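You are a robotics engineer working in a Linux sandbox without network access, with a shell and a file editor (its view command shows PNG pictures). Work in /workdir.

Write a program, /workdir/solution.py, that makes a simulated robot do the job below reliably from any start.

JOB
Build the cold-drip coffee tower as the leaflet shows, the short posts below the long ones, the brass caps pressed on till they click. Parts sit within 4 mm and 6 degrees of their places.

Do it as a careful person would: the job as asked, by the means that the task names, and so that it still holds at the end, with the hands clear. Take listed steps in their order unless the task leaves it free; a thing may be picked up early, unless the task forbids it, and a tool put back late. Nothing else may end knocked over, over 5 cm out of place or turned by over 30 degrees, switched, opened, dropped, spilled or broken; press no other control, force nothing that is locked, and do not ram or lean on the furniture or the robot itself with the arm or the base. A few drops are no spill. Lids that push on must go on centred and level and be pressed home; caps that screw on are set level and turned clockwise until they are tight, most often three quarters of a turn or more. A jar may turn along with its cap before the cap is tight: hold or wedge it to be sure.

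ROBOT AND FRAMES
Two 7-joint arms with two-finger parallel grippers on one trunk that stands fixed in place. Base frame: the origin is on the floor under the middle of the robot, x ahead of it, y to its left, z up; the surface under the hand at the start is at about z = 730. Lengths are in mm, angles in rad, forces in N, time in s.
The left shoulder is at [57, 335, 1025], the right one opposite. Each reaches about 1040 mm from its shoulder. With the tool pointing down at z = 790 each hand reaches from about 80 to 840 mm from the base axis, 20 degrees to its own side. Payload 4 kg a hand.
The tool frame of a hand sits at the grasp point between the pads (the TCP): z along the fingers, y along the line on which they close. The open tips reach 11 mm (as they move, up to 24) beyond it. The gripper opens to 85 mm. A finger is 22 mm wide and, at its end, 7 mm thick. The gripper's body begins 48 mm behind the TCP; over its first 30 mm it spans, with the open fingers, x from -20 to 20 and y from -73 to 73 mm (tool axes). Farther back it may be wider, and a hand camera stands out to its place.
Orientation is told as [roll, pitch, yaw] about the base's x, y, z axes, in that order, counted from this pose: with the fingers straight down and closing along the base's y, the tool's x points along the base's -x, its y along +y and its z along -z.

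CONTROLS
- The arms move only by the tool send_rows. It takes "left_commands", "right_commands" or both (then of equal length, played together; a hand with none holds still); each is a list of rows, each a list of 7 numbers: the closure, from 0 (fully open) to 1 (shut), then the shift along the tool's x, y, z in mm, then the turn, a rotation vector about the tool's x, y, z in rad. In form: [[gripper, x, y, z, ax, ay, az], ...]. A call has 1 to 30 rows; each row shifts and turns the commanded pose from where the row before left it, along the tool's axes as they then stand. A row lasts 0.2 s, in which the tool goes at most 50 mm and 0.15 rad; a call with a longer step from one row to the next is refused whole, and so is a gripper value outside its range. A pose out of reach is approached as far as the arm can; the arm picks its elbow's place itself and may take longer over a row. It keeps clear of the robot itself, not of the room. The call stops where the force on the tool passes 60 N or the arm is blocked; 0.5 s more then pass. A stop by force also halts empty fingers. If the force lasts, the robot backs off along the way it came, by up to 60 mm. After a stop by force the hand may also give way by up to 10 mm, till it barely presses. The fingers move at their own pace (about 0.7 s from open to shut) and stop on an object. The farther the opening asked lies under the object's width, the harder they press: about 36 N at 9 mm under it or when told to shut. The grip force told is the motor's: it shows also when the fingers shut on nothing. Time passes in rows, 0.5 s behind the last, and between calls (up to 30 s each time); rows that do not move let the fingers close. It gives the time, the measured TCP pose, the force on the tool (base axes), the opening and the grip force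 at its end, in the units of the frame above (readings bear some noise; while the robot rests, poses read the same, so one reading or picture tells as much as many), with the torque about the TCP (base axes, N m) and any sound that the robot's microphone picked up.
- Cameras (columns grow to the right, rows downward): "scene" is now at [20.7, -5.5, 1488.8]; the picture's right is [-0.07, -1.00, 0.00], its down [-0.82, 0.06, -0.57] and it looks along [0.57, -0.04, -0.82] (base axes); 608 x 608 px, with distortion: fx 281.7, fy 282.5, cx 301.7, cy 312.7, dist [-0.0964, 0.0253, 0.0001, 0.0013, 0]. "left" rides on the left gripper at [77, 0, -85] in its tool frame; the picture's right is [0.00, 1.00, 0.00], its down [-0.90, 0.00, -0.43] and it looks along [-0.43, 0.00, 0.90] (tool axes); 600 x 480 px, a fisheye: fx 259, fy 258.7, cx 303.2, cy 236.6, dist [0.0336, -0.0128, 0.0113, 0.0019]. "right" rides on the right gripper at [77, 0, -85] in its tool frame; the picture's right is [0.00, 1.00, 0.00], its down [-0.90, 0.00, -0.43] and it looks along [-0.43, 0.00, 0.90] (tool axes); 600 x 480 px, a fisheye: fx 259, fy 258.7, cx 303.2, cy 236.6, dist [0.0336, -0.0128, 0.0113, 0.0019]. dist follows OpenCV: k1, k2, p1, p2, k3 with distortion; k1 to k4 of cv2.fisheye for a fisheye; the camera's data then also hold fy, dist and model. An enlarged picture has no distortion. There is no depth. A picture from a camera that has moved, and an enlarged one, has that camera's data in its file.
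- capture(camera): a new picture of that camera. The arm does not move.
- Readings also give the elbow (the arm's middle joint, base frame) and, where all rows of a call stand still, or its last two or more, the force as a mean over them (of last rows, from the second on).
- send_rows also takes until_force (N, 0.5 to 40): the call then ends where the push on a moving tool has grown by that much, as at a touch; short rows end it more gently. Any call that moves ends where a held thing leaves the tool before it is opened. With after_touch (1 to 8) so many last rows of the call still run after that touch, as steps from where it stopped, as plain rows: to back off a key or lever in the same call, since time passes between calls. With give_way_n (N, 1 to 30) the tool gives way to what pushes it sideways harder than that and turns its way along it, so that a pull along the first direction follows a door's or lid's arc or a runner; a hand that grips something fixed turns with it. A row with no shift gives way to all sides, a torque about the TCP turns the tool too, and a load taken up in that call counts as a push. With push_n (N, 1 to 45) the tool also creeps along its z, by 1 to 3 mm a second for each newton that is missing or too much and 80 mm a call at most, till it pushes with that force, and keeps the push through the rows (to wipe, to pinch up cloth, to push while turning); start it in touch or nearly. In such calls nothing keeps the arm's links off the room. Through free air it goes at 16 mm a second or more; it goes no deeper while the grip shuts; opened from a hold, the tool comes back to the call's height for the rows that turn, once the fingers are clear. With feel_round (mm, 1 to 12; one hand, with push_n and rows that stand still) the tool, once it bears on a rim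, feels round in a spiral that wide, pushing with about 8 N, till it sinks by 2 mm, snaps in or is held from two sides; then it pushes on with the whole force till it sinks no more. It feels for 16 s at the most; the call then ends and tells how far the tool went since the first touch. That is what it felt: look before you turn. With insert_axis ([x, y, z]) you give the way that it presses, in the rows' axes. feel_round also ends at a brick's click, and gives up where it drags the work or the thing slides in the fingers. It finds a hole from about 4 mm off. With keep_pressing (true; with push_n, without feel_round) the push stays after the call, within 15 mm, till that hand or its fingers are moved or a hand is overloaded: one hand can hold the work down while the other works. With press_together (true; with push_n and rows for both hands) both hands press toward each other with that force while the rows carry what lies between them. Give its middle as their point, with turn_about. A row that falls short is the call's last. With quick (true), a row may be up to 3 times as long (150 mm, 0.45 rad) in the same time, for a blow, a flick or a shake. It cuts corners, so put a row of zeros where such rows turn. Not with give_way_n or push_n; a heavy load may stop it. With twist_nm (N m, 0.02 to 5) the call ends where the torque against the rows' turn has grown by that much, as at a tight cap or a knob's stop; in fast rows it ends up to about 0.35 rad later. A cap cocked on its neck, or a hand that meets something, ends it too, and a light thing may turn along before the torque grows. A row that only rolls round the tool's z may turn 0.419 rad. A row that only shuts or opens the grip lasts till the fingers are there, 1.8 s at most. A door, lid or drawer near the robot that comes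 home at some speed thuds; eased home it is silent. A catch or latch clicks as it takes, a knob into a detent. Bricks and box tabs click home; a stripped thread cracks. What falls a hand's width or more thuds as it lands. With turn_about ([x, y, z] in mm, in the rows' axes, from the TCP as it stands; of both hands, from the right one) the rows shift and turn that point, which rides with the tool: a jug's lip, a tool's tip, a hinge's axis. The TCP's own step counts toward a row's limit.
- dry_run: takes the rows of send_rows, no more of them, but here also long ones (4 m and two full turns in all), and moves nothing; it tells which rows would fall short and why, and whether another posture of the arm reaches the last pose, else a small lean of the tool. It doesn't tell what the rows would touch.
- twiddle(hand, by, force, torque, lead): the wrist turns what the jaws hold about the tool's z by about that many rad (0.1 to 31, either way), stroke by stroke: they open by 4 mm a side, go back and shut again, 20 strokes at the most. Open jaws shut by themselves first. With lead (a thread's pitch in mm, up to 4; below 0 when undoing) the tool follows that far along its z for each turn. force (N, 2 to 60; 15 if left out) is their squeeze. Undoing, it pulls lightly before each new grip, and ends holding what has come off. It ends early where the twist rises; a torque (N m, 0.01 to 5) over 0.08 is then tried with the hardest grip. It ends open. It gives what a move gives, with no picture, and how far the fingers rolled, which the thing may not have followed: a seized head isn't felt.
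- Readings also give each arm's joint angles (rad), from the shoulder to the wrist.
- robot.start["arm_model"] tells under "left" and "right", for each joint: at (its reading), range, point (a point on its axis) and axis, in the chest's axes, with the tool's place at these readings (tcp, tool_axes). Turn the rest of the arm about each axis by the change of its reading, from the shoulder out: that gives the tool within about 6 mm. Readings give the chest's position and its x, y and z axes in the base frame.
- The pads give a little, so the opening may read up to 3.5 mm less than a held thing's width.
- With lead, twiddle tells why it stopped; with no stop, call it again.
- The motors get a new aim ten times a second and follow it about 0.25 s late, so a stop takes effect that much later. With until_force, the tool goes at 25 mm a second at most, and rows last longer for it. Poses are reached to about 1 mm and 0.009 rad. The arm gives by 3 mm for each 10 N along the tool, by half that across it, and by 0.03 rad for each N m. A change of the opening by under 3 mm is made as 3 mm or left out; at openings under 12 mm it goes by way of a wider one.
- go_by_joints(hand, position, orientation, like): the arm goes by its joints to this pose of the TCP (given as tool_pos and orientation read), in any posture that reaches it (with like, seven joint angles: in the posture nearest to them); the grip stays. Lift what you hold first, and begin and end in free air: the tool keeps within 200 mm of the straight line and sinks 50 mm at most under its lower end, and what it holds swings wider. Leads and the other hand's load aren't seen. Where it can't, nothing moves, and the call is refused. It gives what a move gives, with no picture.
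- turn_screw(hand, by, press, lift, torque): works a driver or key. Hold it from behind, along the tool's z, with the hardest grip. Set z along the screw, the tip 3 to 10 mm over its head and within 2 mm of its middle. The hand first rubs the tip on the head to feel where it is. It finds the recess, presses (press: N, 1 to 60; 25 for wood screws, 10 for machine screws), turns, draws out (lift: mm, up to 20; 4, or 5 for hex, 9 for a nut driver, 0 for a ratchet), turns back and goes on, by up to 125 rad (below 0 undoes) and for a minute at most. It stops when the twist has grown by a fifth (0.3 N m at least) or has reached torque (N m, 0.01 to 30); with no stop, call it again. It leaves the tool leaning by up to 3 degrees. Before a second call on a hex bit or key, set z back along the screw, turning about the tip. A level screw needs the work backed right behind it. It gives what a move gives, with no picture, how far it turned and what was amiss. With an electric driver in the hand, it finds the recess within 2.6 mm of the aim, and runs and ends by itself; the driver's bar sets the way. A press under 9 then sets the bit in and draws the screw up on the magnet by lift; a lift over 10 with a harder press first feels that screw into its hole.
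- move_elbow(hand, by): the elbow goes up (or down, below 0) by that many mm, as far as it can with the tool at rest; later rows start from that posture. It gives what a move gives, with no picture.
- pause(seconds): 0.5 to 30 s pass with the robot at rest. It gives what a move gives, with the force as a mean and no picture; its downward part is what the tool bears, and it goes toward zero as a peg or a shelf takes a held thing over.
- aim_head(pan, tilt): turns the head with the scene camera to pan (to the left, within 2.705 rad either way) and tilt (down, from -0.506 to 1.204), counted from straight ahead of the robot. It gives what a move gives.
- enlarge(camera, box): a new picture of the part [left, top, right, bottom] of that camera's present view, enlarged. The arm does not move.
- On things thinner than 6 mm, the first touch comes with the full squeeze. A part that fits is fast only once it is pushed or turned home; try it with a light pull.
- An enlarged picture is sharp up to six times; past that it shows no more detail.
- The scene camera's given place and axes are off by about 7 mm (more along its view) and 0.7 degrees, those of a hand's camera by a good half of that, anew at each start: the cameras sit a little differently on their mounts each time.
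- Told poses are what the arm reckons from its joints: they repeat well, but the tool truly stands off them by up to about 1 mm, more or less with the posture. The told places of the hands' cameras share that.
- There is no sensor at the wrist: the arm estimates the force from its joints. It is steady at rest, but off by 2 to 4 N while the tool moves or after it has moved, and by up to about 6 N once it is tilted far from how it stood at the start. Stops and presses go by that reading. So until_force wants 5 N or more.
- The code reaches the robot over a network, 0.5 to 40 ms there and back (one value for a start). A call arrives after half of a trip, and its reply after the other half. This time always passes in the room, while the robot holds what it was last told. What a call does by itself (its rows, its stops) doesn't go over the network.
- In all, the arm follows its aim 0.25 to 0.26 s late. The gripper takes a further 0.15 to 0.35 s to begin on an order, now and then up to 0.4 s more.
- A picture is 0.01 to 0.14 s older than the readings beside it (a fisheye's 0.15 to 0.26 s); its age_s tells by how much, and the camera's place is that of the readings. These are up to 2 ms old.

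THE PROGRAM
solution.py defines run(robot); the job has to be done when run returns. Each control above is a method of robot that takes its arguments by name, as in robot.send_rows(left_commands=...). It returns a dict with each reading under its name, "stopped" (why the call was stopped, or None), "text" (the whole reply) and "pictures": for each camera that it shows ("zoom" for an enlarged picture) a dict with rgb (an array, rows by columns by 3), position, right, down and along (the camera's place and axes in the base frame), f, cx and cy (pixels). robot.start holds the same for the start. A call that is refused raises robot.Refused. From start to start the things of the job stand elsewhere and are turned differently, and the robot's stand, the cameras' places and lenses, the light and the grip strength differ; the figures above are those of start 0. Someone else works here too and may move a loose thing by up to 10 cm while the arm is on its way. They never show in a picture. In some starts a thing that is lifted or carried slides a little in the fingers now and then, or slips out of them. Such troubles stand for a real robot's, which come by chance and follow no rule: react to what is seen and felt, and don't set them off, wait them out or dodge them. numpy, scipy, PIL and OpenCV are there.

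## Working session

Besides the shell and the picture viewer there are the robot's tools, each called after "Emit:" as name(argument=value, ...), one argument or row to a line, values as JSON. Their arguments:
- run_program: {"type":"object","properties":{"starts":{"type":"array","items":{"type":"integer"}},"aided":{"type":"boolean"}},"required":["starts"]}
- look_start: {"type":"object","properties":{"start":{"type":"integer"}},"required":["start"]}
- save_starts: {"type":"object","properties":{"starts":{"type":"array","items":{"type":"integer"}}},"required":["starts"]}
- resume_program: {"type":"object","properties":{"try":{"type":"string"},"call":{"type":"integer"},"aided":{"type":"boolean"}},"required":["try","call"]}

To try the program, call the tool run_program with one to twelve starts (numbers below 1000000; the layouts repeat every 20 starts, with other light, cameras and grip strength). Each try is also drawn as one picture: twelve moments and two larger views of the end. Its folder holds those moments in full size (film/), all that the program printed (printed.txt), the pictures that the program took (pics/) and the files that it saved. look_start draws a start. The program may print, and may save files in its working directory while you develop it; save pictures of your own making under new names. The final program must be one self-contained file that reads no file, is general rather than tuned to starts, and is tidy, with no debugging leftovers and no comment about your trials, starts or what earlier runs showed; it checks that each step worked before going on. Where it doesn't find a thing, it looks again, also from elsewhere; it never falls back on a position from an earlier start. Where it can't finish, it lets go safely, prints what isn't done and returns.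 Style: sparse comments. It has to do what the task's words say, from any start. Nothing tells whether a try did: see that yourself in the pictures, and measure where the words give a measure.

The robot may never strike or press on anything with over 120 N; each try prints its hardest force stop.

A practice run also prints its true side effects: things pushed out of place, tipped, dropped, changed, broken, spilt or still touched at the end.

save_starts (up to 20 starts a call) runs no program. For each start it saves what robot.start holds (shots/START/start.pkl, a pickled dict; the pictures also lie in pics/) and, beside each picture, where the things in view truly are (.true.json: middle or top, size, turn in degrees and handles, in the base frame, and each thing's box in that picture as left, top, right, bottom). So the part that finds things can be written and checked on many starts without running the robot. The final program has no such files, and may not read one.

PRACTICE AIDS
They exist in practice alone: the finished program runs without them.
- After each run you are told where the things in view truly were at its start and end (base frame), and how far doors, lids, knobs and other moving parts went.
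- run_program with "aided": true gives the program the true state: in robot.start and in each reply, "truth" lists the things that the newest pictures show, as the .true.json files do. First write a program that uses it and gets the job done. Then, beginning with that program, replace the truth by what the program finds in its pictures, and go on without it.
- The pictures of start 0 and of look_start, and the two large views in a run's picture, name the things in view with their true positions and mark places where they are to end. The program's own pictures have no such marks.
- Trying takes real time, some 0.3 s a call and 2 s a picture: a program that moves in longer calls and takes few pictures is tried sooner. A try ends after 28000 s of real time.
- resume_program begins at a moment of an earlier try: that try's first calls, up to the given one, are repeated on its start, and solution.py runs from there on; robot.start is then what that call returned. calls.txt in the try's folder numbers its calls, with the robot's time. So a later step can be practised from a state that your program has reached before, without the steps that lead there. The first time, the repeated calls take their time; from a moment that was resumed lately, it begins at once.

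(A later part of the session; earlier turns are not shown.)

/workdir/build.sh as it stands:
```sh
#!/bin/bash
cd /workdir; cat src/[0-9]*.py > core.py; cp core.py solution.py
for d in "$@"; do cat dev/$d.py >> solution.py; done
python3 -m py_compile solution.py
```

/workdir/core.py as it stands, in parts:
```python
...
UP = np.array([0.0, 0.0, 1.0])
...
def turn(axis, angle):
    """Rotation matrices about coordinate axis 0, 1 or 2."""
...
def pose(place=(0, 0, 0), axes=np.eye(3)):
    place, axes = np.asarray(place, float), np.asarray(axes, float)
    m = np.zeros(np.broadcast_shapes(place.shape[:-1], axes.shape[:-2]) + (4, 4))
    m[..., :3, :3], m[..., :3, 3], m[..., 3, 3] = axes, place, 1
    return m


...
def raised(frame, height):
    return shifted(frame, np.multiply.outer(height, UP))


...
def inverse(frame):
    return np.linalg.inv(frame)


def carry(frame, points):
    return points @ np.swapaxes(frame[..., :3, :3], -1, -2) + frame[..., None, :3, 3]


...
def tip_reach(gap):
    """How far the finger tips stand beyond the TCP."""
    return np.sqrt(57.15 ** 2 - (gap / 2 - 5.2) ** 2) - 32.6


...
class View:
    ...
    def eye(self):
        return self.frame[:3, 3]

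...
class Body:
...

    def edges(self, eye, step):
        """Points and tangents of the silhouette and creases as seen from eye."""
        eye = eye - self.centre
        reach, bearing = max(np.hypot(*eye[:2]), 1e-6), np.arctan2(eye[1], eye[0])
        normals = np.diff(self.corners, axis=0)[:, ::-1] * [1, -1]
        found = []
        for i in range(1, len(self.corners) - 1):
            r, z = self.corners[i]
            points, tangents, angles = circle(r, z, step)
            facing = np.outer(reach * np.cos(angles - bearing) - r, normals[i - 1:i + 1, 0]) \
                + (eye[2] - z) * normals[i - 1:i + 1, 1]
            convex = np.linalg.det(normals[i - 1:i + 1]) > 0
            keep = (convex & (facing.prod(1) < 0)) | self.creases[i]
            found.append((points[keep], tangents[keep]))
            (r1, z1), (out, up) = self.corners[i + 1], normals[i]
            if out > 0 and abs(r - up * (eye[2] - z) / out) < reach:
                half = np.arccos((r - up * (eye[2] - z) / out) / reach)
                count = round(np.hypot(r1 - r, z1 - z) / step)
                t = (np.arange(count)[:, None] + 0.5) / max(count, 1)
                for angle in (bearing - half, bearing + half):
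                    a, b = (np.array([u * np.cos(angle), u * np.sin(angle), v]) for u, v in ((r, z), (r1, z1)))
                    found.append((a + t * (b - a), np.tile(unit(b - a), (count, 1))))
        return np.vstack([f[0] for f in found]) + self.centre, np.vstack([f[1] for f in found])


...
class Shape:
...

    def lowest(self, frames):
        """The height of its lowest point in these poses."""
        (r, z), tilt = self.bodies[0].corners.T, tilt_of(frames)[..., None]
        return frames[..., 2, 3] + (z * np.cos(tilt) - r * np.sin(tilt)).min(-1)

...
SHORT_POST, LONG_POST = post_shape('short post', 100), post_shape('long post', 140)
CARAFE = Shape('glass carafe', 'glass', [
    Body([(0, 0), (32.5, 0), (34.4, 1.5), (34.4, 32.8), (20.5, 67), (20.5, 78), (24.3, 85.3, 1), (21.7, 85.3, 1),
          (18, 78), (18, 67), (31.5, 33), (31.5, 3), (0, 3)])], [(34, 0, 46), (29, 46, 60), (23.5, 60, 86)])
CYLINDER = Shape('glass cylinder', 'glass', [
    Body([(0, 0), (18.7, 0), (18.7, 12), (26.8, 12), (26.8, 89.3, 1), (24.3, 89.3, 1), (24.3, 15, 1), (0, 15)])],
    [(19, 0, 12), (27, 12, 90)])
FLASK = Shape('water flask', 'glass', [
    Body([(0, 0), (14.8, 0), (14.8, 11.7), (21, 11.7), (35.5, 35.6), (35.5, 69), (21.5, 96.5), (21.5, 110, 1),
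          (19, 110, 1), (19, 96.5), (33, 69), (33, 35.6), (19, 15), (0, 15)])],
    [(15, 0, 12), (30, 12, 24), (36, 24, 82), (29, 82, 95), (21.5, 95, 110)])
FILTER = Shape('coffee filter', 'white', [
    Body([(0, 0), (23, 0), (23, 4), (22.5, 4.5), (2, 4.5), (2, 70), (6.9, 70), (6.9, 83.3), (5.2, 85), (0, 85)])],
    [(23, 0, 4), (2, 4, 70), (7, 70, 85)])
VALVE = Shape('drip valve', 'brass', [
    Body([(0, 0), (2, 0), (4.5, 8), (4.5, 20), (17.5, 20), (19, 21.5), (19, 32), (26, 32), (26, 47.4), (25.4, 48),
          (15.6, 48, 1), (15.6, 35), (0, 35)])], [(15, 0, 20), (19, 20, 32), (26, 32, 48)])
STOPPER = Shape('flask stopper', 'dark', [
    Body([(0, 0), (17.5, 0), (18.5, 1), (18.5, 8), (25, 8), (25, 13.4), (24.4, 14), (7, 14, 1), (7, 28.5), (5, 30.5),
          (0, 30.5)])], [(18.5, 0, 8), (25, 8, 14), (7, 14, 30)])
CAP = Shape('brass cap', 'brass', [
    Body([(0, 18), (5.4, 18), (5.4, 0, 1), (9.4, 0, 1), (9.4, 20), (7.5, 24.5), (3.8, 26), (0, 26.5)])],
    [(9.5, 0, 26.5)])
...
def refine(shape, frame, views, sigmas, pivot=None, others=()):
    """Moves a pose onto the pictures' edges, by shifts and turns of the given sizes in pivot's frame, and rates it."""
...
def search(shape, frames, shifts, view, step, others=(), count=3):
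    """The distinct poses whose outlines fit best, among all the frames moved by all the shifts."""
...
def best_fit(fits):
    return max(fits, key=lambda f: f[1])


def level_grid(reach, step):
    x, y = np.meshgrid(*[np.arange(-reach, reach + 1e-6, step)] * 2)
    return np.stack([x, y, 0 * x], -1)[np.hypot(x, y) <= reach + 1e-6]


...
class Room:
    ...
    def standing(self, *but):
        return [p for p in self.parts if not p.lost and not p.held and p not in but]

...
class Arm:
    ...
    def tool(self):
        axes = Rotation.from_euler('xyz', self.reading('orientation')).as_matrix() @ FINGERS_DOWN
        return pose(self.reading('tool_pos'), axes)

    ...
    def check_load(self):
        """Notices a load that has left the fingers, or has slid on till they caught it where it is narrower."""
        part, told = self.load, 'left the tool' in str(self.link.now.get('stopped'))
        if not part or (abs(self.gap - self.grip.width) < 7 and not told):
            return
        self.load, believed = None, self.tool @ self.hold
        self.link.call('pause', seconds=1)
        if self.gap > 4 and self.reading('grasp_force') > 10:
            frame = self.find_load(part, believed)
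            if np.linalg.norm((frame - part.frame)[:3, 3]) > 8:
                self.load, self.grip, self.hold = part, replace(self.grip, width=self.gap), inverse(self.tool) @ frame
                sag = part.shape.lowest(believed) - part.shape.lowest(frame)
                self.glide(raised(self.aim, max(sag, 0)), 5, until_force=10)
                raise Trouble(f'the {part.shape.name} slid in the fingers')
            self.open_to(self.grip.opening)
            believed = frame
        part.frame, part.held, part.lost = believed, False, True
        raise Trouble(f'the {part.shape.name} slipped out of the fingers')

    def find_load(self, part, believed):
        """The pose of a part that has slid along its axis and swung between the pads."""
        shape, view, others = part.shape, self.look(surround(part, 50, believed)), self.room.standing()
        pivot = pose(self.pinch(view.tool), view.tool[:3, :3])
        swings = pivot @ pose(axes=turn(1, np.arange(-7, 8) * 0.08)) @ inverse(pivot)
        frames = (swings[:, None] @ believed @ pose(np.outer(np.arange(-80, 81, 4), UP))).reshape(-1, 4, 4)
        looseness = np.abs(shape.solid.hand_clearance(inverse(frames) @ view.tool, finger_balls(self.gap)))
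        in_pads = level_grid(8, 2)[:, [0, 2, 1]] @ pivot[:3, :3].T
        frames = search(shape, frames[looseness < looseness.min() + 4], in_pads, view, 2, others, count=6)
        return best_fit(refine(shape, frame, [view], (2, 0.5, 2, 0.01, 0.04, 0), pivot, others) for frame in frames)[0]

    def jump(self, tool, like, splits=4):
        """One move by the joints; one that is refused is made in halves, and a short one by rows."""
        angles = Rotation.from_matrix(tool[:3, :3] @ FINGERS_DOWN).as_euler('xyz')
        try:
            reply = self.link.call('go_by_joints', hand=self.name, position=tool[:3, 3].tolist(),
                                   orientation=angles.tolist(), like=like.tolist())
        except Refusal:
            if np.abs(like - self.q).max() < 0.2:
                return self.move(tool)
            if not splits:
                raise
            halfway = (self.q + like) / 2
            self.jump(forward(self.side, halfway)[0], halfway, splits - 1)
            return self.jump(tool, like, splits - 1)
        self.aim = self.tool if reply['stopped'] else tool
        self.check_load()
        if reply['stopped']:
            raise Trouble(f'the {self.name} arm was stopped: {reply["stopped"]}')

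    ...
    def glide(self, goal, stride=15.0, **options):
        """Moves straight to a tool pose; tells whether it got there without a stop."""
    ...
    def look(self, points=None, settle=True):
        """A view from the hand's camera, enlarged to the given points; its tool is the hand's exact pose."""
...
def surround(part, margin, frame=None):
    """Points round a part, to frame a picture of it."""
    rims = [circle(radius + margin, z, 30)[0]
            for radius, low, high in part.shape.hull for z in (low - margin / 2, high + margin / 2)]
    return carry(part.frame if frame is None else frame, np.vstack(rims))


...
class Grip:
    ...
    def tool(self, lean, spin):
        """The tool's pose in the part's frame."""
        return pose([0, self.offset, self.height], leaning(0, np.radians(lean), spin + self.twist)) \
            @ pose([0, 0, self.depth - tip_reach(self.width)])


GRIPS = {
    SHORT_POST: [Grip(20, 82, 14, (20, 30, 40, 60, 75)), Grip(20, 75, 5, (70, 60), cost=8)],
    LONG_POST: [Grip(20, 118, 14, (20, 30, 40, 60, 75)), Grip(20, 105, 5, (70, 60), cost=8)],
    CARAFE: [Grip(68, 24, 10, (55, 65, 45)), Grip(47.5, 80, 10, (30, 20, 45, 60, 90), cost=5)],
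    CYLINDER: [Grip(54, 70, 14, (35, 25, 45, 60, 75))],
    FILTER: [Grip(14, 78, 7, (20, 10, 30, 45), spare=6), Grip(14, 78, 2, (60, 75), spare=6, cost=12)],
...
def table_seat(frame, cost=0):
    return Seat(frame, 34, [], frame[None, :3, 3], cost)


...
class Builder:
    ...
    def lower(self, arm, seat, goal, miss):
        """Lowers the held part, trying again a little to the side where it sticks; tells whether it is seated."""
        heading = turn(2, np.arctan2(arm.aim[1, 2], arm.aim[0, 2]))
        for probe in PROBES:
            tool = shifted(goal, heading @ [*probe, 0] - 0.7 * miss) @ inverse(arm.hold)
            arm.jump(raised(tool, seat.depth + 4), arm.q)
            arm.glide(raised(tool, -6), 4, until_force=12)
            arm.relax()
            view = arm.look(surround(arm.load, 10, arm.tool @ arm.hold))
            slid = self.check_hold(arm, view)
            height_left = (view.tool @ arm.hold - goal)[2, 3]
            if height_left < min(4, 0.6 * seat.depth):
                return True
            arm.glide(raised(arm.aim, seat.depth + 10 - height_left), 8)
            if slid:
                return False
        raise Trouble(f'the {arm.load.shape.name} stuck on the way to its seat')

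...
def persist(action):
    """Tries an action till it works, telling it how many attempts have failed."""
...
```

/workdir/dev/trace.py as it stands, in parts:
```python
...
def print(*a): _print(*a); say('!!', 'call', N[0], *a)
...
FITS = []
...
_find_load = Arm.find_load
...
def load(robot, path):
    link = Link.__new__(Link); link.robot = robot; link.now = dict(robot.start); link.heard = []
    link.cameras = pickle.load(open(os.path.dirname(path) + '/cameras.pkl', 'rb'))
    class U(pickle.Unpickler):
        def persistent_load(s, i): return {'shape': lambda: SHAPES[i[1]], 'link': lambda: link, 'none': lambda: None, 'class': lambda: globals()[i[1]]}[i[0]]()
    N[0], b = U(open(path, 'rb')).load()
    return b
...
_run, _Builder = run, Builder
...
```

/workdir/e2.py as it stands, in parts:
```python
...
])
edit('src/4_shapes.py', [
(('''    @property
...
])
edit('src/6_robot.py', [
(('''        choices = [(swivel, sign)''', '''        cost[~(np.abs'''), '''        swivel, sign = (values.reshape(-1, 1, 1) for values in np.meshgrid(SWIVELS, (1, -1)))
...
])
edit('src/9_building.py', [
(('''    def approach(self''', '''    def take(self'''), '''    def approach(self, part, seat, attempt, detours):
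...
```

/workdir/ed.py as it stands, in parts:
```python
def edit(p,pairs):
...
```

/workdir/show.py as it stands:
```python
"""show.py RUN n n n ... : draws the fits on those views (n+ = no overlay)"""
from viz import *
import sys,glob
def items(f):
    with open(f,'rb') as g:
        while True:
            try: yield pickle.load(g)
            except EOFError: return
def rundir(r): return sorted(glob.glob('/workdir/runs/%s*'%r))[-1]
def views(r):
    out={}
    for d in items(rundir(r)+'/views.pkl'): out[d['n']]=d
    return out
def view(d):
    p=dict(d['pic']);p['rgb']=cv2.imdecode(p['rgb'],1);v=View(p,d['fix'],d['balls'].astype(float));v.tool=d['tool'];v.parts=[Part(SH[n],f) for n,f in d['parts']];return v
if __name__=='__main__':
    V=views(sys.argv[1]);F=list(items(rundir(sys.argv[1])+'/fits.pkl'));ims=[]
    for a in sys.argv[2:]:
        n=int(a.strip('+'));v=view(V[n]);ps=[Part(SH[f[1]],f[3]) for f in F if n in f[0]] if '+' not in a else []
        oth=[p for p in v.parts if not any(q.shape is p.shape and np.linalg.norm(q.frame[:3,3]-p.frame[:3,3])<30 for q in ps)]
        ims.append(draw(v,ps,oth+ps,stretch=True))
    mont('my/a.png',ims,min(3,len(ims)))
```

```bash
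cd /workdir && cat > e3.py <<'EOF'
from ed import edit
edit('src/4_shapes.py', [
("""    def edges(self, eye, step):
        \"\"\"Points and tangents of the silhouette and creases as seen from eye.\"\"\"
""", """    def radius_at(self, z):
        radii = (self.filled * np.arange(1, self.filled.shape[1] + 1)).max(1) * self.GRAIN
        return np.interp((z - self.low) / self.GRAIN, np.arange(len(radii)), radii)

    def edges(self, eye, step):
        \"\"\"Points and tangents of the silhouette and creases as seen from eye.\"\"\"
"""),
("""    def lowest(self, frames):
""", """    def pinched_width(self, holds, gap):
        \"\"\"How wide it is between the pads, for each of these poses in the tool frame.\"\"\"
        pad = np.array(list(product(np.linspace(-11, 11, 9), [0], tip_reach(gap) - np.arange(37))))
        x, y, z = np.moveaxis(carry(inverse(holds), pad), -1, 0)
        return 2 * np.sqrt(np.maximum(self.bodies[0].radius_at(z) ** 2 - x * x - y * y, 0).max(-1))

    def lowest(self, frames):
""")])
edit('src/6_robot.py', [
(("    def find_load(self, part, believed):", "    def jump(self"), '''    def find_load(self, part):
        """The pose of a part that has slid along its axis and swung between the pads."""
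        shape, others, pinch = part.shape, self.room.standing(), pose(self.pinch(pose()))
        swings = pinch @ pose(axes=turn(1, np.arange(-7, 8) * 0.08)) @ inverse(pinch)
        holds = (swings[:, None] @ self.hold @ pose(np.outer(np.arange(-80, 81, 4), UP))).reshape(-1, 4, 4)
        misfit = np.abs(shape.pinched_width(holds, self.gap) - self.gap - 1)
        holds = holds[misfit < misfit.min() + 3]
        view = self.look(np.vstack([surround(part, 5, self.tool @ hold) for hold in holds]))
        pivot = view.tool @ pinch
        in_pads = level_grid(6, 2)[:, [0, 2, 1]] @ pivot[:3, :3].T
        frames = search(shape, view.tool @ holds, in_pads, view, 2, others, count=6)
        return best_fit(refine(shape, frame, [view], (2, 0.5, 2, 0.01, 0.04, 0), pivot, others) for frame in frames)[0]

'''),
("frame = self.find_load(part, believed)", "frame = self.find_load(part)")])
edit('src/9_building.py', [
("""        heading = turn(2, np.arctan2(arm.aim[1, 2], arm.aim[0, 2]))
        for probe""", """        heading = turn(2, np.arctan2(arm.aim[1, 2], arm.aim[0, 2]))
        beyond, push = (6, 12) if seat.takers else (30, 8)
        for probe"""),
("arm.glide(raised(tool, -6), 4, until_force=12)", "arm.glide(raised(tool, -beyond), 4, until_force=push)")])
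edit('dev/trace.py', [
("""def find_load(self, part, believed):
    t = time.time(); QUIET[0] += 1; FITS.clear(); f = _find_load(self, part, believed); QUIET[0] -= 1""",
"""def find_load(self, part):
    t = time.time(); believed = self.tool @ self.hold; QUIET[0] += 1; FITS.clear(); f = _find_load(self, part); QUIET[0] -= 1""")])
EOF
python3 e3.py && cat > dev/res.py <<'EOF'


def resumed(robot):
    b = load(robot, '/workdir/runs/033_start130/state_0.pkl')
    arm, car = b.arms[1], next(p for p in b.room.parts if p.shape is CARAFE)
    arm.load, arm.grip, arm.opening, arm.aim = car, GRIPS[CARAFE][0], 0, arm.tool
    arm.hold = np.array(HOLD); car.held = car.taken = True; b.origin = [table_seat(car.frame)]; B[0] = b; N[0] = 71
    real = _Builder.do_step
    _Builder.do_step = lambda self, number, attempt: arm.check_load() if number == 0 and not attempt else real(self, number, attempt)
    _Builder.build = lambda self: persist(partial(self.do_step, 0))
    return b
HOLD = [[0.14632, 0.55621, 0.81806, -18.59748], [0.96643, -0.25692, 0.00183, 0.55566], [0.21119, 0.79033, -0.57513, 21.40848], [0.0, 0.0, 0.0, 1.0]]
EOF
./build.sh trace res && python3 - <<'EOF'
from core import *
np.set_printoptions(precision=1, suppress=True, linewidth=200)
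H=np.array([[0.14632, 0.55621, 0.81806, -18.59748], [0.96643, -0.25692, 0.00183, 0.55566], [0.21119, 0.79033, -0.57513, 21.40848], [0.0, 0.0, 0.0, 1.0]])
s=np.arange(-80,81,4)
print(np.c_[s,CARAFE.pinched_width(H@pose(np.outer(s,UP)),46.5)].T)
for sh in (SHORT_POST,LONG_POST,FLASK,CYLINDER,VALVE,STOPPER,FILTER,CAP):
    g=GRIPS[sh][0]; h=inverse(g.tool(g.leans[0],np.pi)); print(sh.name, sh.pinched_width(h@pose(np.outer(s,UP)),g.width).round().astype(int))
EOF
```

```text
[[-80.  -76.  -72.  -68.  -64.  -60.  -56.  -52.  -48.  -44.  -40.  -36.  -32.  -28.  -24.  -20.  -16.  -12.   -8.   -4.    0.    4.    8.   12.   16.   20.   24.   28.   32.   36.   40.   44.
   48.   52.   56.   60.   64.   68.   72.   76.   80. ]
 [  0.   47.9  47.9  47.7  47.6  47.5  47.5  47.5  50.5  53.7  57.3  60.3  63.8  67.2  68.9  69.   69.   69.   69.   69.   69.   69.   69.   69.   69.   69.   69.   69.   69.   68.8  67.   61.9
    0.    0.    0.    0.    0.    0.    0.    0.    0. ]]
short post [ 0  0  0  0  0  9 10 10 10 10 10 10 20 20 20 20 20 20 20 20 20 20 20 20 20 20 20 20 20 20 20 20 20 20 20 20 20 20 20 20 20]
long post [ 0  0  0  0  9 10 10 10 10 10 10 20 20 20 20 20 20 20 20 20 20 20 20 20 20 20 20 20 20 20 20 20 20 20 20 20 20 20 20 20 20]
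water flask [ 0  0  0 43 43 43 43 46 50 54 58 62 66 70 71 71 71 71 71 71 71 71 71 71 71 71 71 71 71 70 67 62 56 51 46 41 34 29 26 12  0]
glass cylinder [ 0  0  0  0  0  0  0  0  0  0  0 53 53 53 53 53 54 54 54 54 54 54 54 54 54 54 54 54 54 54 54 54 54 54 54 53 53 53 53 53 53]
drip valve [ 0  0  0  0  0  0  0  0  0  0  0  0  0  0  0  0 10 52 52 52 52 52 52 52 52 52 52 52 52 52 52 38 38 38  9  9  8  5  0  0  0]
flask stopper [ 0  0  0  0  0  0  0  0  0  0  0  0  0  0  0  0  0  8 14 14 14 49 50 50 50 50 50 50 50 50 50 50 49 36 35  0  0  0  0  0  0]
coffee filter [ 0  0  0  0  0  0  0  0  0  0  0  0  0  0  0  0  1 14 14 14 14 14 14 14 14 14 14 14 14 14  4  4  4  4  4  4 43 46 46 46 46]
brass cap [ 0  0  0  0  0  0  0  0  0  0  0  0  0  0  0 14 18 19 19 19 19 19 19 19 19 19 19 19  0  0  0  0  0  0  0  0  0  0  0  0  0]
```

Emit:
resume_program(
  try="032_start130",
  call=71,
  aided=true,
)

```text
start 130: the program ran to its end; ended at 190 s after 3 calls; force stops 0; side effects: drip carafe is still touched; picture: runs/038_start130/film.png
truly, at the start (base frame, mm): tower base middle [682.0, -99.0, 749.0], turned -87.0 degrees; glass carafe middle [458.0, -93.0, 773.0], turned 69.0 degrees; short post middle [439.0, 175.0, 808.0], turned -99.0 degrees; short post middle [430.0, 115.0, 808.0], turned -99.0 degrees; short post middle [420.0, 56.0, 808.0], turned -99.0 degrees; round shelf middle [670.0, 116.0, 736.0], turned -87.0 degrees; long post middle [498.0, 165.0, 828.0], turned -99.0 degrees; long post middle [489.0, 106.0, 828.0], turned -99.0 degrees; long post middle [480.0, 47.0, 828.0], turned -99.0 degrees; round shelf middle [687.0, -337.0, 736.0], turned -89.0 degrees; glass cylinder middle [543.0, -248.0, 775.0], turned -60.0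 degrees; coffee filter middle [536.0, -354.0, 772.0], turned 48.0 degrees; drip valve middle [446.0, -367.0, 754.0], turned 18.0 degrees; water flask middle [637.0, -465.0, 811.0], turned -90.0 degrees; flask stopper middle [523.0, -555.0, 745.0], turned -22.0 degrees; brass cap middle [527.0, 246.0, 739.0], turned 153.0 degrees
truly, at the end (base frame, mm): tower base middle [683.0, -99.0, 749.0], turned -87.0 degrees; glass carafe middle [598.0, -131.0, 854.0], turned 60.0 degrees; short post middle [439.0, 175.0, 808.0], turned -99.0 degrees; short post middle [430.0, 115.0, 808.0], turned -99.0 degrees; short post middle [420.0, 56.0, 808.0], turned -99.0 degrees; round shelf middle [670.0, 116.0, 736.0], turned -87.0 degrees; long post middle [498.0, 165.0, 828.0], turned -99.0 degrees; long post middle [489.0, 106.0, 828.0], turned -99.0 degrees; long post middle [480.0, 47.0, 828.0], turned -99.0 degrees; round shelf middle [687.0, -337.0, 736.0], turned -89.0 degrees; glass cylinder middle [543.0, -248.0, 775.0], turned -60.0 degrees; coffee filter middle [536.0, -354.0, 772.0], turned 48.0 degrees; drip valve middle [446.0, -367.0, 754.0], turned 18.0 degrees; water flask middle [637.0, -465.0, 811.0], turned -90.0 degrees; flask stopper middle [523.0, -555.0, 745.0], turned -22.0 degrees; brass cap middle [527.0, 246.0, 739.0], turned 153.0 degrees
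Trouble: the glass carafe slid in the fingers.
Traceback (most recent call last):
  File "solution.py", line 2426, in run
    try: _run(robot)
         ~~~~^^^^^^^
  File "solution.py", line 2275, in run
    builder.build()
    ~~~~~~~~~~~~~^^
  File "solution.py", line 2438, in <lambda>
    _Builder.build = lambda self: persist(partial(self.do_step, 0))
                                  ~~~~~~~^^^^^^^^^^^^^^^^^^^^^^^^^^
  File "solution.py", line 2266, in persist
    return action(attempt)
  File "solution.py", line 2437, in <lambda>
    _Builder.do_step = lambda self, number, attempt: arm.check_load() if number == 0 and not attempt else real(self, number, attempt)
                                                                                                          ~~~~^^^^^^^^^^^^^^^^^^^^^^^
  File "solution.py", line 2415, in do_step
    save(self, '%d%s' % (number, '_%d' % attempt if attempt else '')); return _do_step(self, number, attempt)
    ~~~~^^^^^^^^^^^^^^^^^^^^^^^^^^^^^^^^^^^^^^^^^^^^^^^^^^^^^^^^^^^^^
  File "solution.py", line 2404, in save
    with open('state_%s.pkl' % name, 'wb') as f: P(f).dump((N[0], b))
                                                 ~~~~~~~~~^^^^^^^^^^^
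AttributeError: Can't get local object 'run.<locals>.<lambda>'
```

```bash
cd /workdir && grep -F "FOUND" runs/038_start130/log.txt; sed -i 's/_Builder.build = lambda self: persist(partial(self.do_step, 0))/_Builder.build = lambda self: (self.get_ready(0), persist(partial(self.do_step, 0)))/' dev/res.py; ./build.sh trace res; python3 show.py 038 73 73+
```

```text
    !! FOUND 3s 73 glass carafe [ 610.5 -146.1  769.5] moved [ 17.2 -16.6 -45.6] rot [ 0.8 -0.   0.4] 0.45 0.58 0.46 0.45 0.47 0.42 ERR [-1.6 -0.8 -0.3] tilt 31/30
```

View /workdir/my/a.png

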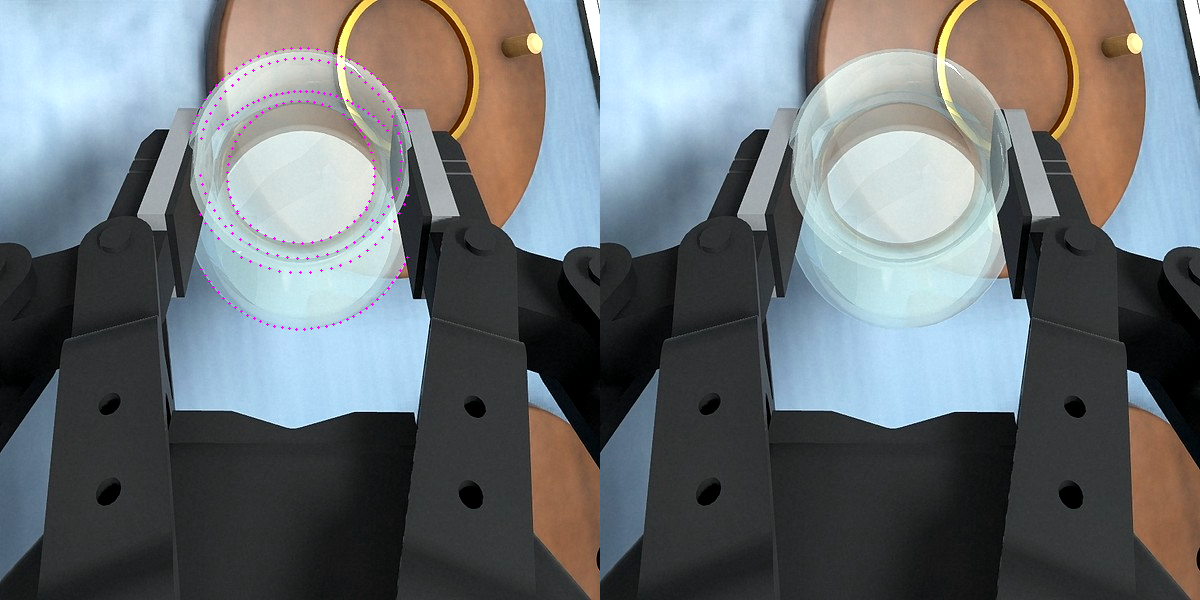

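Emit:
resume_program(
  try="032_start130",
  call=71,
  aided=true,
)

```text
start 130: the program ran to its end; ended at 273 s after 56 calls; force stops 0; side effects: none; picture: runs/039_start130/film.png
truly, at the start (base frame, mm): tower base middle [682.0, -99.0, 749.0], turned -87.0 degrees; glass carafe middle [458.0, -93.0, 773.0], turned 69.0 degrees; short post middle [439.0, 175.0, 808.0], turned -99.0 degrees; short post middle [430.0, 115.0, 808.0], turned -99.0 degrees; short post middle [420.0, 56.0, 808.0], turned -99.0 degrees; round shelf middle [670.0, 116.0, 736.0], turned -87.0 degrees; long post middle [498.0, 165.0, 828.0], turned -99.0 degrees; long post middle [489.0, 106.0, 828.0], turned -99.0 degrees; long post middle [480.0, 47.0, 828.0], turned -99.0 degrees; round shelf middle [687.0, -337.0, 736.0], turned -89.0 degrees; glass cylinder middle [543.0, -248.0, 775.0], turned -60.0 degrees; coffee filter middle [536.0, -354.0, 772.0], turned 48.0 degrees; drip valve middle [446.0, -367.0, 754.0], turned 18.0 degrees; water flask middle [637.0, -465.0, 811.0], turned -90.0 degrees; flask stopper middle [523.0, -555.0, 745.0], turned -22.0 degrees; brass cap middle [527.0, 246.0, 739.0], turned 153.0 degrees
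truly, at the end (base frame, mm): tower base middle [683.0, -99.0, 749.0], turned -87.0 degrees; glass carafe middle [682.0, -99.0, 793.0], turned 32.0 degrees; short post middle [439.0, 175.0, 808.0], turned -99.0 degrees; short post middle [430.0, 115.0, 808.0], turned -99.0 degrees; short post middle [420.0, 56.0, 808.0], turned -99.0 degrees; round shelf middle [670.0, 116.0, 736.0], turned -87.0 degrees; long post middle [498.0, 165.0, 828.0], turned -99.0 degrees; long post middle [489.0, 106.0, 828.0], turned -99.0 degrees; long post middle [480.0, 47.0, 828.0], turned -99.0 degrees; round shelf middle [687.0, -337.0, 736.0], turned -89.0 degrees; glass cylinder middle [543.0, -248.0, 775.0], turned -60.0 degrees; coffee filter middle [536.0, -354.0, 772.0], turned 48.0 degrees; drip valve middle [446.0, -367.0, 754.0], turned 18.0 degrees; water flask middle [637.0, -465.0, 811.0], turned -90.0 degrees; flask stopper middle [523.0, -555.0, 745.0], turned -22.0 degrees; brass cap middle [527.0, 246.0, 739.0], turned 153.0 degrees
Trouble: the glass carafe slid in the fingers.
The tower is built.
```

```bash
cd /workdir && mkdir -p old/src12 && cp src/*.py old/src12/ && ./build.sh trace slide
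```

```text
(no output)
```

Emit:
run_program(
  starts=[130,117,123,128],
  aided=true,
)

```text
start 130: the program ran to its end; ended at 2231 s after 1156 calls; force stops 0; side effects: none; picture: runs/040_start130/film.png
truly, at the start (base frame, mm): tower base middle [682.0, -99.0, 749.0], turned -87.0 degrees; glass carafe middle [458.0, -93.0, 773.0], turned 69.0 degrees; short post middle [439.0, 175.0, 808.0], turned -99.0 degrees; short post middle [430.0, 115.0, 808.0], turned -99.0 degrees; short post middle [420.0, 56.0, 808.0], turned -99.0 degrees; round shelf middle [670.0, 116.0, 736.0], turned -87.0 degrees; long post middle [498.0, 165.0, 828.0], turned -99.0 degrees; long post middle [489.0, 106.0, 828.0], turned -99.0 degrees; long post middle [480.0, 47.0, 828.0], turned -99.0 degrees; round shelf middle [687.0, -337.0, 736.0], turned -89.0 degrees; glass cylinder middle [543.0, -248.0, 775.0], turned -60.0 degrees; coffee filter middle [536.0, -354.0, 772.0], turned 48.0 degrees; drip valve middle [446.0, -367.0, 754.0], turned 18.0 degrees; water flask middle [637.0, -465.0, 811.0], turned -90.0 degrees; flask stopper middle [523.0, -555.0, 745.0], turned -22.0 degrees; brass cap middle [527.0, 246.0, 739.0], turned 153.0 degrees
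truly, at the end (base frame, mm): tower base middle [682.0, -99.0, 749.0], turned -87.0 degrees; glass carafe middle [682.0, -99.0, 793.0], turned -4.0 degrees; short post middle [746.0, -96.0, 814.0], turned -176.0 degrees; short post middle [653.0, -156.0, 814.0], turned -134.0 degrees; short post middle [647.0, -46.0, 814.0], turned -151.0 degrees; round shelf middle [682.0, -99.0, 1008.0], turned 33.0 degrees; long post middle [746.0, -96.0, 946.0], turned -40.0 degrees; long post middle [653.0, -156.0, 946.0], turned -72.0 degrees; long post middle [647.0, -46.0, 946.0], turned -74.0 degrees; round shelf middle [683.0, -100.0, 856.0], turned -87.0 degrees; glass cylinder middle [683.0, -100.0, 895.0], turned -85.0 degrees; coffee filter middle [683.0, -101.0, 909.0], turned 53.0 degrees; drip valve middle [683.0, -99.0, 1006.0], turned -160.0 degrees; water flask middle [682.0, -99.0, 1073.0], turned 14.0 degrees; flask stopper middle [682.0, -99.0, 1135.0], turned 53.0 degrees; brass cap middle [746.0, -96.0, 1028.0], turned 111.0 degrees
Trouble: the glass carafe slid in the fingers.
Trouble: the short post slipped out of the fingers.
Trouble: the short post slipped out of the fingers.
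Trouble: the short post slid in the fingers.
Trouble: the long post slid in the fingers.
Trouble: the long post slipped out of the fingers.
Trouble: the round shelf keeps sliding in the fingers.
Trouble: the round shelf does not sit in the fingers as it should.
Trouble: the brass cap slipped out of the fingers.
Trouble: the water flask slid in the fingers.
The tower is built.

start 117: the program ran to its end; ended at 1578 s after 788 calls; force stops 0; side effects: none; picture: runs/040_start117/film.png
truly, at the start (base frame, mm): tower base middle [623.0, -33.0, 749.0], turned -90.0 degrees; glass carafe middle [455.0, -139.0, 773.0], turned -75.0 degrees; short post middle [436.0, 257.0, 808.0], turned -92.0 degrees; short post middle [434.0, 197.0, 808.0], turned -92.0 degrees; short post middle [431.0, 137.0, 808.0], turned -92.0 degrees; round shelf middle [628.0, 167.0, 736.0], turned -88.0 degrees; long post middle [496.0, 255.0, 828.0], turned -92.0 degrees; long post middle [493.0, 195.0, 828.0], turned -92.0 degrees; long post middle [491.0, 135.0, 828.0], turned -92.0 degrees; round shelf middle [627.0, -237.0, 736.0], turned 172.0 degrees; glass cylinder middle [479.0, -281.0, 775.0], turned -111.0 degrees; coffee filter middle [470.0, -31.0, 772.0], turned 83.0 degrees; drip valve middle [462.0, -405.0, 760.0], turned -88.0 degrees; water flask middle [536.0, -402.0, 811.0], turned -88.0 degrees; flask stopper middle [404.0, -329.0, 745.0], turned 90.0 degrees; brass cap middle [464.0, 374.0, 739.0], turned 152.0 degrees
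truly, at the end (base frame, mm): tower base middle [623.0, -33.0, 749.0], turned -90.0 degrees; glass carafe middle [623.0, -33.0, 793.0], turned -92.0 degrees; short post middle [687.0, -33.0, 814.0], turned -77.0 degrees; short post middle [591.0, 23.0, 814.0], turned -105.0 degrees; short post middle [591.0, -88.0, 814.0], turned 130.0 degrees; round shelf middle [624.0, -33.0, 856.0], turned 30.0 degrees; long post middle [687.0, -33.0, 946.0], turned -41.0 degrees; long post middle [591.0, 23.0, 946.0], turned -72.0 degrees; long post middle [591.0, -88.0, 946.0], turned -102.0 degrees; round shelf middle [623.0, -32.0, 1008.0], turned 150.0 degrees; glass cylinder middle [624.0, -33.0, 895.0], turned -21.0 degrees; coffee filter middle [625.0, -32.0, 909.0], turned 68.0 degrees; drip valve middle [622.0, -32.0, 1006.0], turned 14.0 degrees; water flask middle [622.0, -32.0, 1073.0], turned 9.0 degrees; flask stopper middle [622.0, -33.0, 1135.0], turned -134.0 degrees; brass cap middle [591.0, -88.0, 1028.0], turned 136.0 degrees
Trouble: the short post slid in the fingers.
Trouble: the short post slipped out of the fingers.
Trouble: the long post slipped out of the fingers.
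Trouble: the long post slid in the fingers.
Trouble: the water flask slid in the fingers.
The tower is built.

start 123: the program ran to its end; ended at 1901 s after 936 calls; force stops 0; side effects: none; picture: runs/040_start123/film.png
truly, at the start (base frame, mm): tower base middle [596.0, 20.0, 749.0], turned -86.0 degrees; glass carafe middle [439.0, -105.0, 773.0], turned 111.0 degrees; short post middle [424.0, 305.0, 808.0], turned -82.0 degrees; short post middle [433.0, 245.0, 808.0], turned -82.0 degrees; short post middle [442.0, 186.0, 808.0], turned -82.0 degrees; round shelf middle [668.0, 264.0, 736.0], turned -80.0 degrees; long post middle [484.0, 314.0, 828.0], turned -82.0 degrees; long post middle [492.0, 254.0, 828.0], turned -82.0 degrees; long post middle [501.0, 195.0, 828.0], turned -82.0 degrees; round shelf middle [620.0, -205.0, 736.0], turned -115.0 degrees; glass cylinder middle [451.0, -224.0, 775.0], turned -74.0 degrees; coffee filter middle [464.0, -303.0, 772.0], turned -4.0 degrees; drip valve middle [516.0, -391.0, 754.0], turned 86.0 degrees; water flask middle [683.0, -371.0, 811.0], turned -89.0 degrees; flask stopper middle [439.0, -404.0, 745.0], turned -57.0 degrees; brass cap middle [427.0, 59.0, 739.0], turned 174.0 degrees
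truly, at the end (base frame, mm): tower base middle [596.0, 20.0, 749.0], turned -86.0 degrees; glass carafe middle [596.0, 20.0, 793.0], turned 85.0 degrees; short post middle [560.0, 73.0, 814.0], turned -143.0 degrees; short post middle [568.0, -38.0, 814.0], turned 139.0 degrees; short post middle [660.0, 25.0, 814.0], turned -171.0 degrees; round shelf middle [596.0, 19.0, 856.0], turned -85.0 degrees; long post middle [560.0, 73.0, 946.0], turned -99.0 degrees; long post middle [568.0, -38.0, 946.0], turned 146.0 degrees; long post middle [660.0, 25.0, 946.0], turned -131.0 degrees; round shelf middle [596.0, 20.0, 1008.0], turned -86.0 degrees; glass cylinder middle [597.0, 19.0, 895.0], turned 53.0 degrees; coffee filter middle [598.0, 19.0, 909.0], turned 63.0 degrees; drip valve middle [596.0, 20.0, 1006.0], turned -71.0 degrees; water flask middle [596.0, 20.0, 1073.0], turned 5.0 degrees; flask stopper middle [596.0, 19.0, 1135.0], turned 80.0 degrees; brass cap middle [560.0, 72.0, 1028.0], turned 110.0 degrees
Trouble: the short post slid in the fingers.
Trouble: the short post slid in the fingers.
Trouble: the long post slid in the fingers.
Trouble: the long post slipped out of the fingers.
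Trouble: the brass cap slipped out of the fingers.
Trouble: the brass cap slipped out of the fingers.
Trouble: the brass cap slipped out of the fingers.
Trouble: the water flask slid in the fingers.
The tower is built.

start 128: the program ran to its end; ended at 1443 s after 749 calls; force stops 0; side effects: none; picture: runs/040_start128/film.png
truly, at the start (base frame, mm): tower base middle [490.0, 5.0, 749.0], turned -90.0 degrees; glass carafe middle [316.0, 73.0, 773.0], turned 29.0 degrees; short post middle [355.0, 280.0, 808.0], turned -90.0 degrees; short post middle [355.0, 220.0, 808.0], turned -90.0 degrees; short post middle [355.0, 160.0, 808.0], turned -90.0 degrees; round shelf middle [555.0, 220.0, 736.0], turned -75.0 degrees; long post middle [415.0, 280.0, 828.0], turned -90.0 degrees; long post middle [415.0, 220.0, 828.0], turned -90.0 degrees; long post middle [415.0, 160.0, 828.0], turned -90.0 degrees; round shelf middle [552.0, -201.0, 736.0], turned -93.0 degrees; glass cylinder middle [339.0, -230.0, 775.0], turned -161.0 degrees; coffee filter middle [406.0, -143.0, 772.0], turned 128.0 degrees; drip valve middle [546.0, -410.0, 760.0], turned -69.0 degrees; water flask middle [615.0, -383.0, 811.0], turned -69.0 degrees; flask stopper middle [406.0, -375.0, 745.0], turned -142.0 degrees; brass cap middle [512.0, 390.0, 739.0], turned -168.0 degrees
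truly, at the end (base frame, mm): tower base middle [490.0, 5.0, 749.0], turned -90.0 degrees; glass carafe middle [490.0, 4.0, 793.0], turned 77.0 degrees; short post middle [458.0, 60.0, 814.0], turned -149.0 degrees; short post middle [458.0, -51.0, 814.0], turned 120.0 degrees; short post middle [554.0, 5.0, 814.0], turned -105.0 degrees; round shelf middle [490.0, 4.0, 856.0], turned -90.0 degrees; long post middle [458.0, 60.0, 946.0], turned -87.0 degrees; long post middle [459.0, -50.0, 946.0], turned -107.0 degrees; long post middle [554.0, 5.0, 946.0], turned -117.0 degrees; round shelf middle [490.0, 5.0, 1008.0], turned -90.0 degrees; glass cylinder middle [490.0, 4.0, 895.0], turned 141.0 degrees; coffee filter middle [491.0, 4.0, 909.0], turned 130.0 degrees; drip valve middle [490.0, 5.0, 1006.0], turned 23.0 degrees; water flask middle [491.0, 5.0, 1073.0], turned 54.0 degrees; flask stopper middle [491.0, 6.0, 1135.0], turned 40.0 degrees; brass cap middle [459.0, -50.0, 1028.0], turned -134.0 degrees
Trouble: the short post slid in the fingers.
Trouble: the short post slid in the fingers.
Trouble: the long post slid in the fingers.
Trouble: the long post slid in the fingers.
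Trouble: the brass cap is not where it was.
Trouble: the water flask slid in the fingers.
The tower is built.
```

```bash
cd /workdir; for r in runs/040_*; do echo == $r; grep -E "^(    )?!! (FOUND|SLIDE|call)" $r/log.txt | cut -c1-200; done
```

```text
== runs/040_start117
!! SLIDE 106 short post 52 gap 9.9
    !! FOUND 4s 111 short post [475.8 366.5 758.7] moved [ -5.7   0.6 -53.4] rot [-0.4  0.1 -0.1] 0.81 0.81 0.82 0.70 0.69 0.42 ERR [-0.4  0.  -1.7] tilt 7/6
!! call 112 Trouble: the short post slid in the fingers.
!! SLIDE 198 short post 49 gap 9.7
    !! FOUND 4s 200 short post [431.9 137.4 744.4] moved [ -0.   -0.7 -48.8] rot [-0.   0.1 -0. ] 0.83 0.82 0.80 0.78 0.66 0.55 ERR [-0.2 -0.6  0.4] tilt 0/0
!! call 203 Trouble: the short post slipped out of the fingers.
!! SLIDE 336 long post 52 gap 9.7
    !! FOUND 4s 338 long post [496.  255.4 742.2] moved [ -0.   -0.6 -54.5] rot [-0.1  0.   0. ] 0.80 0.77 0.69 0.78 0.53 0.30 ERR [ 0.3  0.8 -1.8] tilt 0/0
!! call 341 Trouble: the long post slipped out of the fingers.
!! SLIDE 398 long post 54 gap 9.7
    !! FOUND 4s 401 long post [494.1 195.6 777.8] moved [  0.2  -0.1 -55.2] rot [-0.  -0.1  0. ] 0.70 0.75 0.71 0.36 0.39 0.68 ERR [ 0.2 -0.1 -1.2] tilt 0/0
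!! call 402 Trouble: the long post slid in the fingers.
!! SLIDE 633 water flask 51 gap 43.5
    !! FOUND 4s 638 water flask [ 634.  -263.6  856.5] moved [ -0.4   6.6 -60.4] rot [-1.5 -5.6 -0.6] 0.60 0.53 0.56 0.59 0.56 0.52 ERR [ 3.6 -0.1 -9.2] tilt 13/9
!! call 639 Trouble: the water flask slid in the fingers.
!! call 786 The tower is built.
== runs/040_start123
!! SLIDE 92 short post 43 gap 9.7
    !! FOUND 5s 97 short post [494.3 105.4 772.8] moved [ -4.5  -4.3 -44.3] rot [-0.4 -0.1 -0.1] 0.73 0.72 0.56 0.54 0.53 0.25 ERR [ 0.1 -0.  -0.8] tilt 8/7
!! call 98 Trouble: the short post slid in the fingers.
!! SLIDE 185 short post 47 gap 9.7
    !! FOUND 3s 188 short post [424.5 304.8 779.5] moved [  0.1  -0.5 -46.5] rot [-0. -0.  0.] 0.74 0.72 0.48 0.72 0.51 0.50 ERR [ 0.7 -0.4  0.5] tilt 0/0
!! call 189 Trouble: the short post slid in the fingers.
!! SLIDE 323 long post 42 gap 10.0
    !! FOUND 3s 328 long post [625.  116.4 845. ] moved [  3.7   0.1 -42.9] rot [-0.  -0.2  0.1] 0.89 0.89 0.86 0.83 0.74 0.56 ERR [-0.   0.1 -1.2] tilt 4/4
!! call 329 Trouble: the long post slid in the fingers.
!! SLIDE 391 long post 44 gap 9.7
    !! FOUND 3s 393 long post [492.2 253.7 744.3] moved [  0.6   0.  -44.1] rot [-0.  0.  0.] 0.74 0.75 0.64 0.51 0.45 0.46 ERR [ 0.1 -0.3  0.3] tilt 0/0
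!! call 396 Trouble: the long post slipped out of the fingers.
!! call 612 Trouble: the brass cap slipped out of the fingers.
!! call 688 Trouble: the brass cap slipped out of the fingers.
!! call 727 Trouble: the brass cap slipped out of the fingers.
!! SLIDE 818 water flask 53 gap 43.5
    !! FOUND 4s 821 water flask [ 691.1 -376.5  789.2] moved [  9.2  -5.6 -55.3] rot [-2.6 -4.4 -0.1] 0.53 0.55 0.50 0.54 0.54 0.48 ERR [ 3.5 -2.7 -2.1] tilt 0/6
!! call 822 Trouble: the water flask slid in the fingers.
!! call 934 The tower is built.
== runs/040_start128
!! SLIDE 94 short post 46 gap 9.7
    !! FOUND 4s 97 short post [354.6 158.6 779.5] moved [ -0.4  -0.2 -45.2] rot [0.2 0.  0.1] 0.73 0.70 0.71 0.55 0.40 0.54 ERR [-0.7 -1.4  0.5] tilt 0/0
!! call 98 Trouble: the short post slid in the fingers.
!! SLIDE 186 short post 41 gap 9.7
    !! FOUND 3s 189 short post [354.7 279.5 782.6] moved [  0.4   0.3 -37.4] rot [-0.3  0.2  0. ] 0.73 0.72 0.57 0.56 0.57 0.74 ERR [-0.  -0.4  3.6] tilt 0/0
!! call 190 Trouble: the short post slid in the fingers.
!! SLIDE 330 long post 43 gap 9.9
    !! FOUND 3s 335 long post [544.4 115.  839. ] moved [  6.7  -0.3 -41.1] rot [ 0.4 -0.2  0.1] 0.82 0.84 0.79 0.54 0.53 0.65 ERR [-0.9 -1.   1.9] tilt 9/9
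!! call 336 Trouble: the long post slid in the fingers.
!! SLIDE 398 long post 47 gap 9.9
    !! FOUND 4s 403 long post [378.4  37.7 854.2] moved [ -6.5  -6.  -44.6] rot [-0.1  0.1  0. ] 0.76 0.77 0.75 0.69 0.69 0.60 ERR [-0.7 -1.2  1.6] tilt 11/11
!! call 404 Trouble: the long post slid in the fingers.
!! call 543 Trouble: the brass cap is not where it was.
!! SLIDE 654 water flask 48 gap 43.5
    !! FOUND 3s 659 water flask [ 582.8 -267.3  805. ] moved [-13.4   8.2 -52.9] rot [-0.7 -4.  -0.4] 0.61 0.58 0.61 0.62 0.58 0.55 ERR [ 1.9  0.4 -3.7] tilt 23/18
!! call 660 Trouble: the water flask slid in the fingers.
!! call 744 The tower is built.
== runs/040_start130
!! SLIDE 68 glass carafe 55 gap 46.9
    !! FOUND 4s 71 glass carafe [456.7 -93.5 763.7] moved [ -1.    0.5 -56.2] rot [0.  0.3 0.1] 0.68 0.69 0.68 0.59 0.69 0.58 ERR [-0.2 -0.6 -0.3] tilt 0/0
!! call 72 Trouble: the glass carafe slid in the fingers.
!! SLIDE 153 short post 47 gap 10.1
    !! FOUND 4s 155 short post [439.1 174.1 741.2] moved [  0.1  -0.9 -49.6] rot [-0.3  0.2 -0.2] 0.72 0.73 0.65 0.71 0.59 0.72 ERR [ 0.7  0.1 -2.8] tilt 0/0
!! call 158 Trouble: the short post slipped out of the fingers.
!! call 197 Trouble: the short post slipped out of the fingers.
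!! SLIDE 318 short post 36 gap 10.1
    !! FOUND 3s 323 short post [416.8  -8.5 797.3] moved [ -7.5   0.2 -37. ] rot [-0.5 -0.3 -0. ] 0.76 0.83 0.50 0.55 0.56 0.46 ERR [-0.7 -1.3 -1.7] tilt 11/10
!! call 324 Trouble: the short post slid in the fingers.
!! SLIDE 458 long post 40 gap 10.1
    !! FOUND 4s 463 long post [713.7  -7.  851.1] moved [  0.    1.8 -37.3] rot [-0.   0.2 -0.1] 0.71 0.54 0.68 0.53 0.72 0.52 ERR [ 0.9 -0.8  3. ] tilt 2/3
!! call 464 Trouble: the long post slid in the fingers.
!! SLIDE 571 long post 41 gap 9.4
    !! FOUND 4s 573 long post [486.8 105.4 742.2] moved [  0.3  -0.3 -43. ] rot [-0.1  0.2 -0. ] 0.75 0.39 0.74 0.56 0.57 0.37 ERR [ 0.  -0.7 -1.8] tilt 0/1
!! call 576 Trouble: the long post slipped out of the fingers.
!! call 722 Trouble: the round shelf keeps sliding in the fingers.
!! call 782 Trouble: the round shelf does not sit in the fingers as it should.
!! call 894 Trouble: the brass cap slipped out of the fingers.
!! SLIDE 1020 water flask 49 gap 43.8
    !! FOUND 4s 1025 water flask [ 728.8 -343.5  841.8] moved [ -1.9  10.2 -47.4] rot [-2.3 -4.  -0.9] 0.61 0.63 0.59 0.60 0.59 0.60 ERR [-0.7 -2.2  2.3] tilt 17/14
!! call 1026 Trouble: the water flask slid in the fingers.
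!! call 1152 The tower is built.
```

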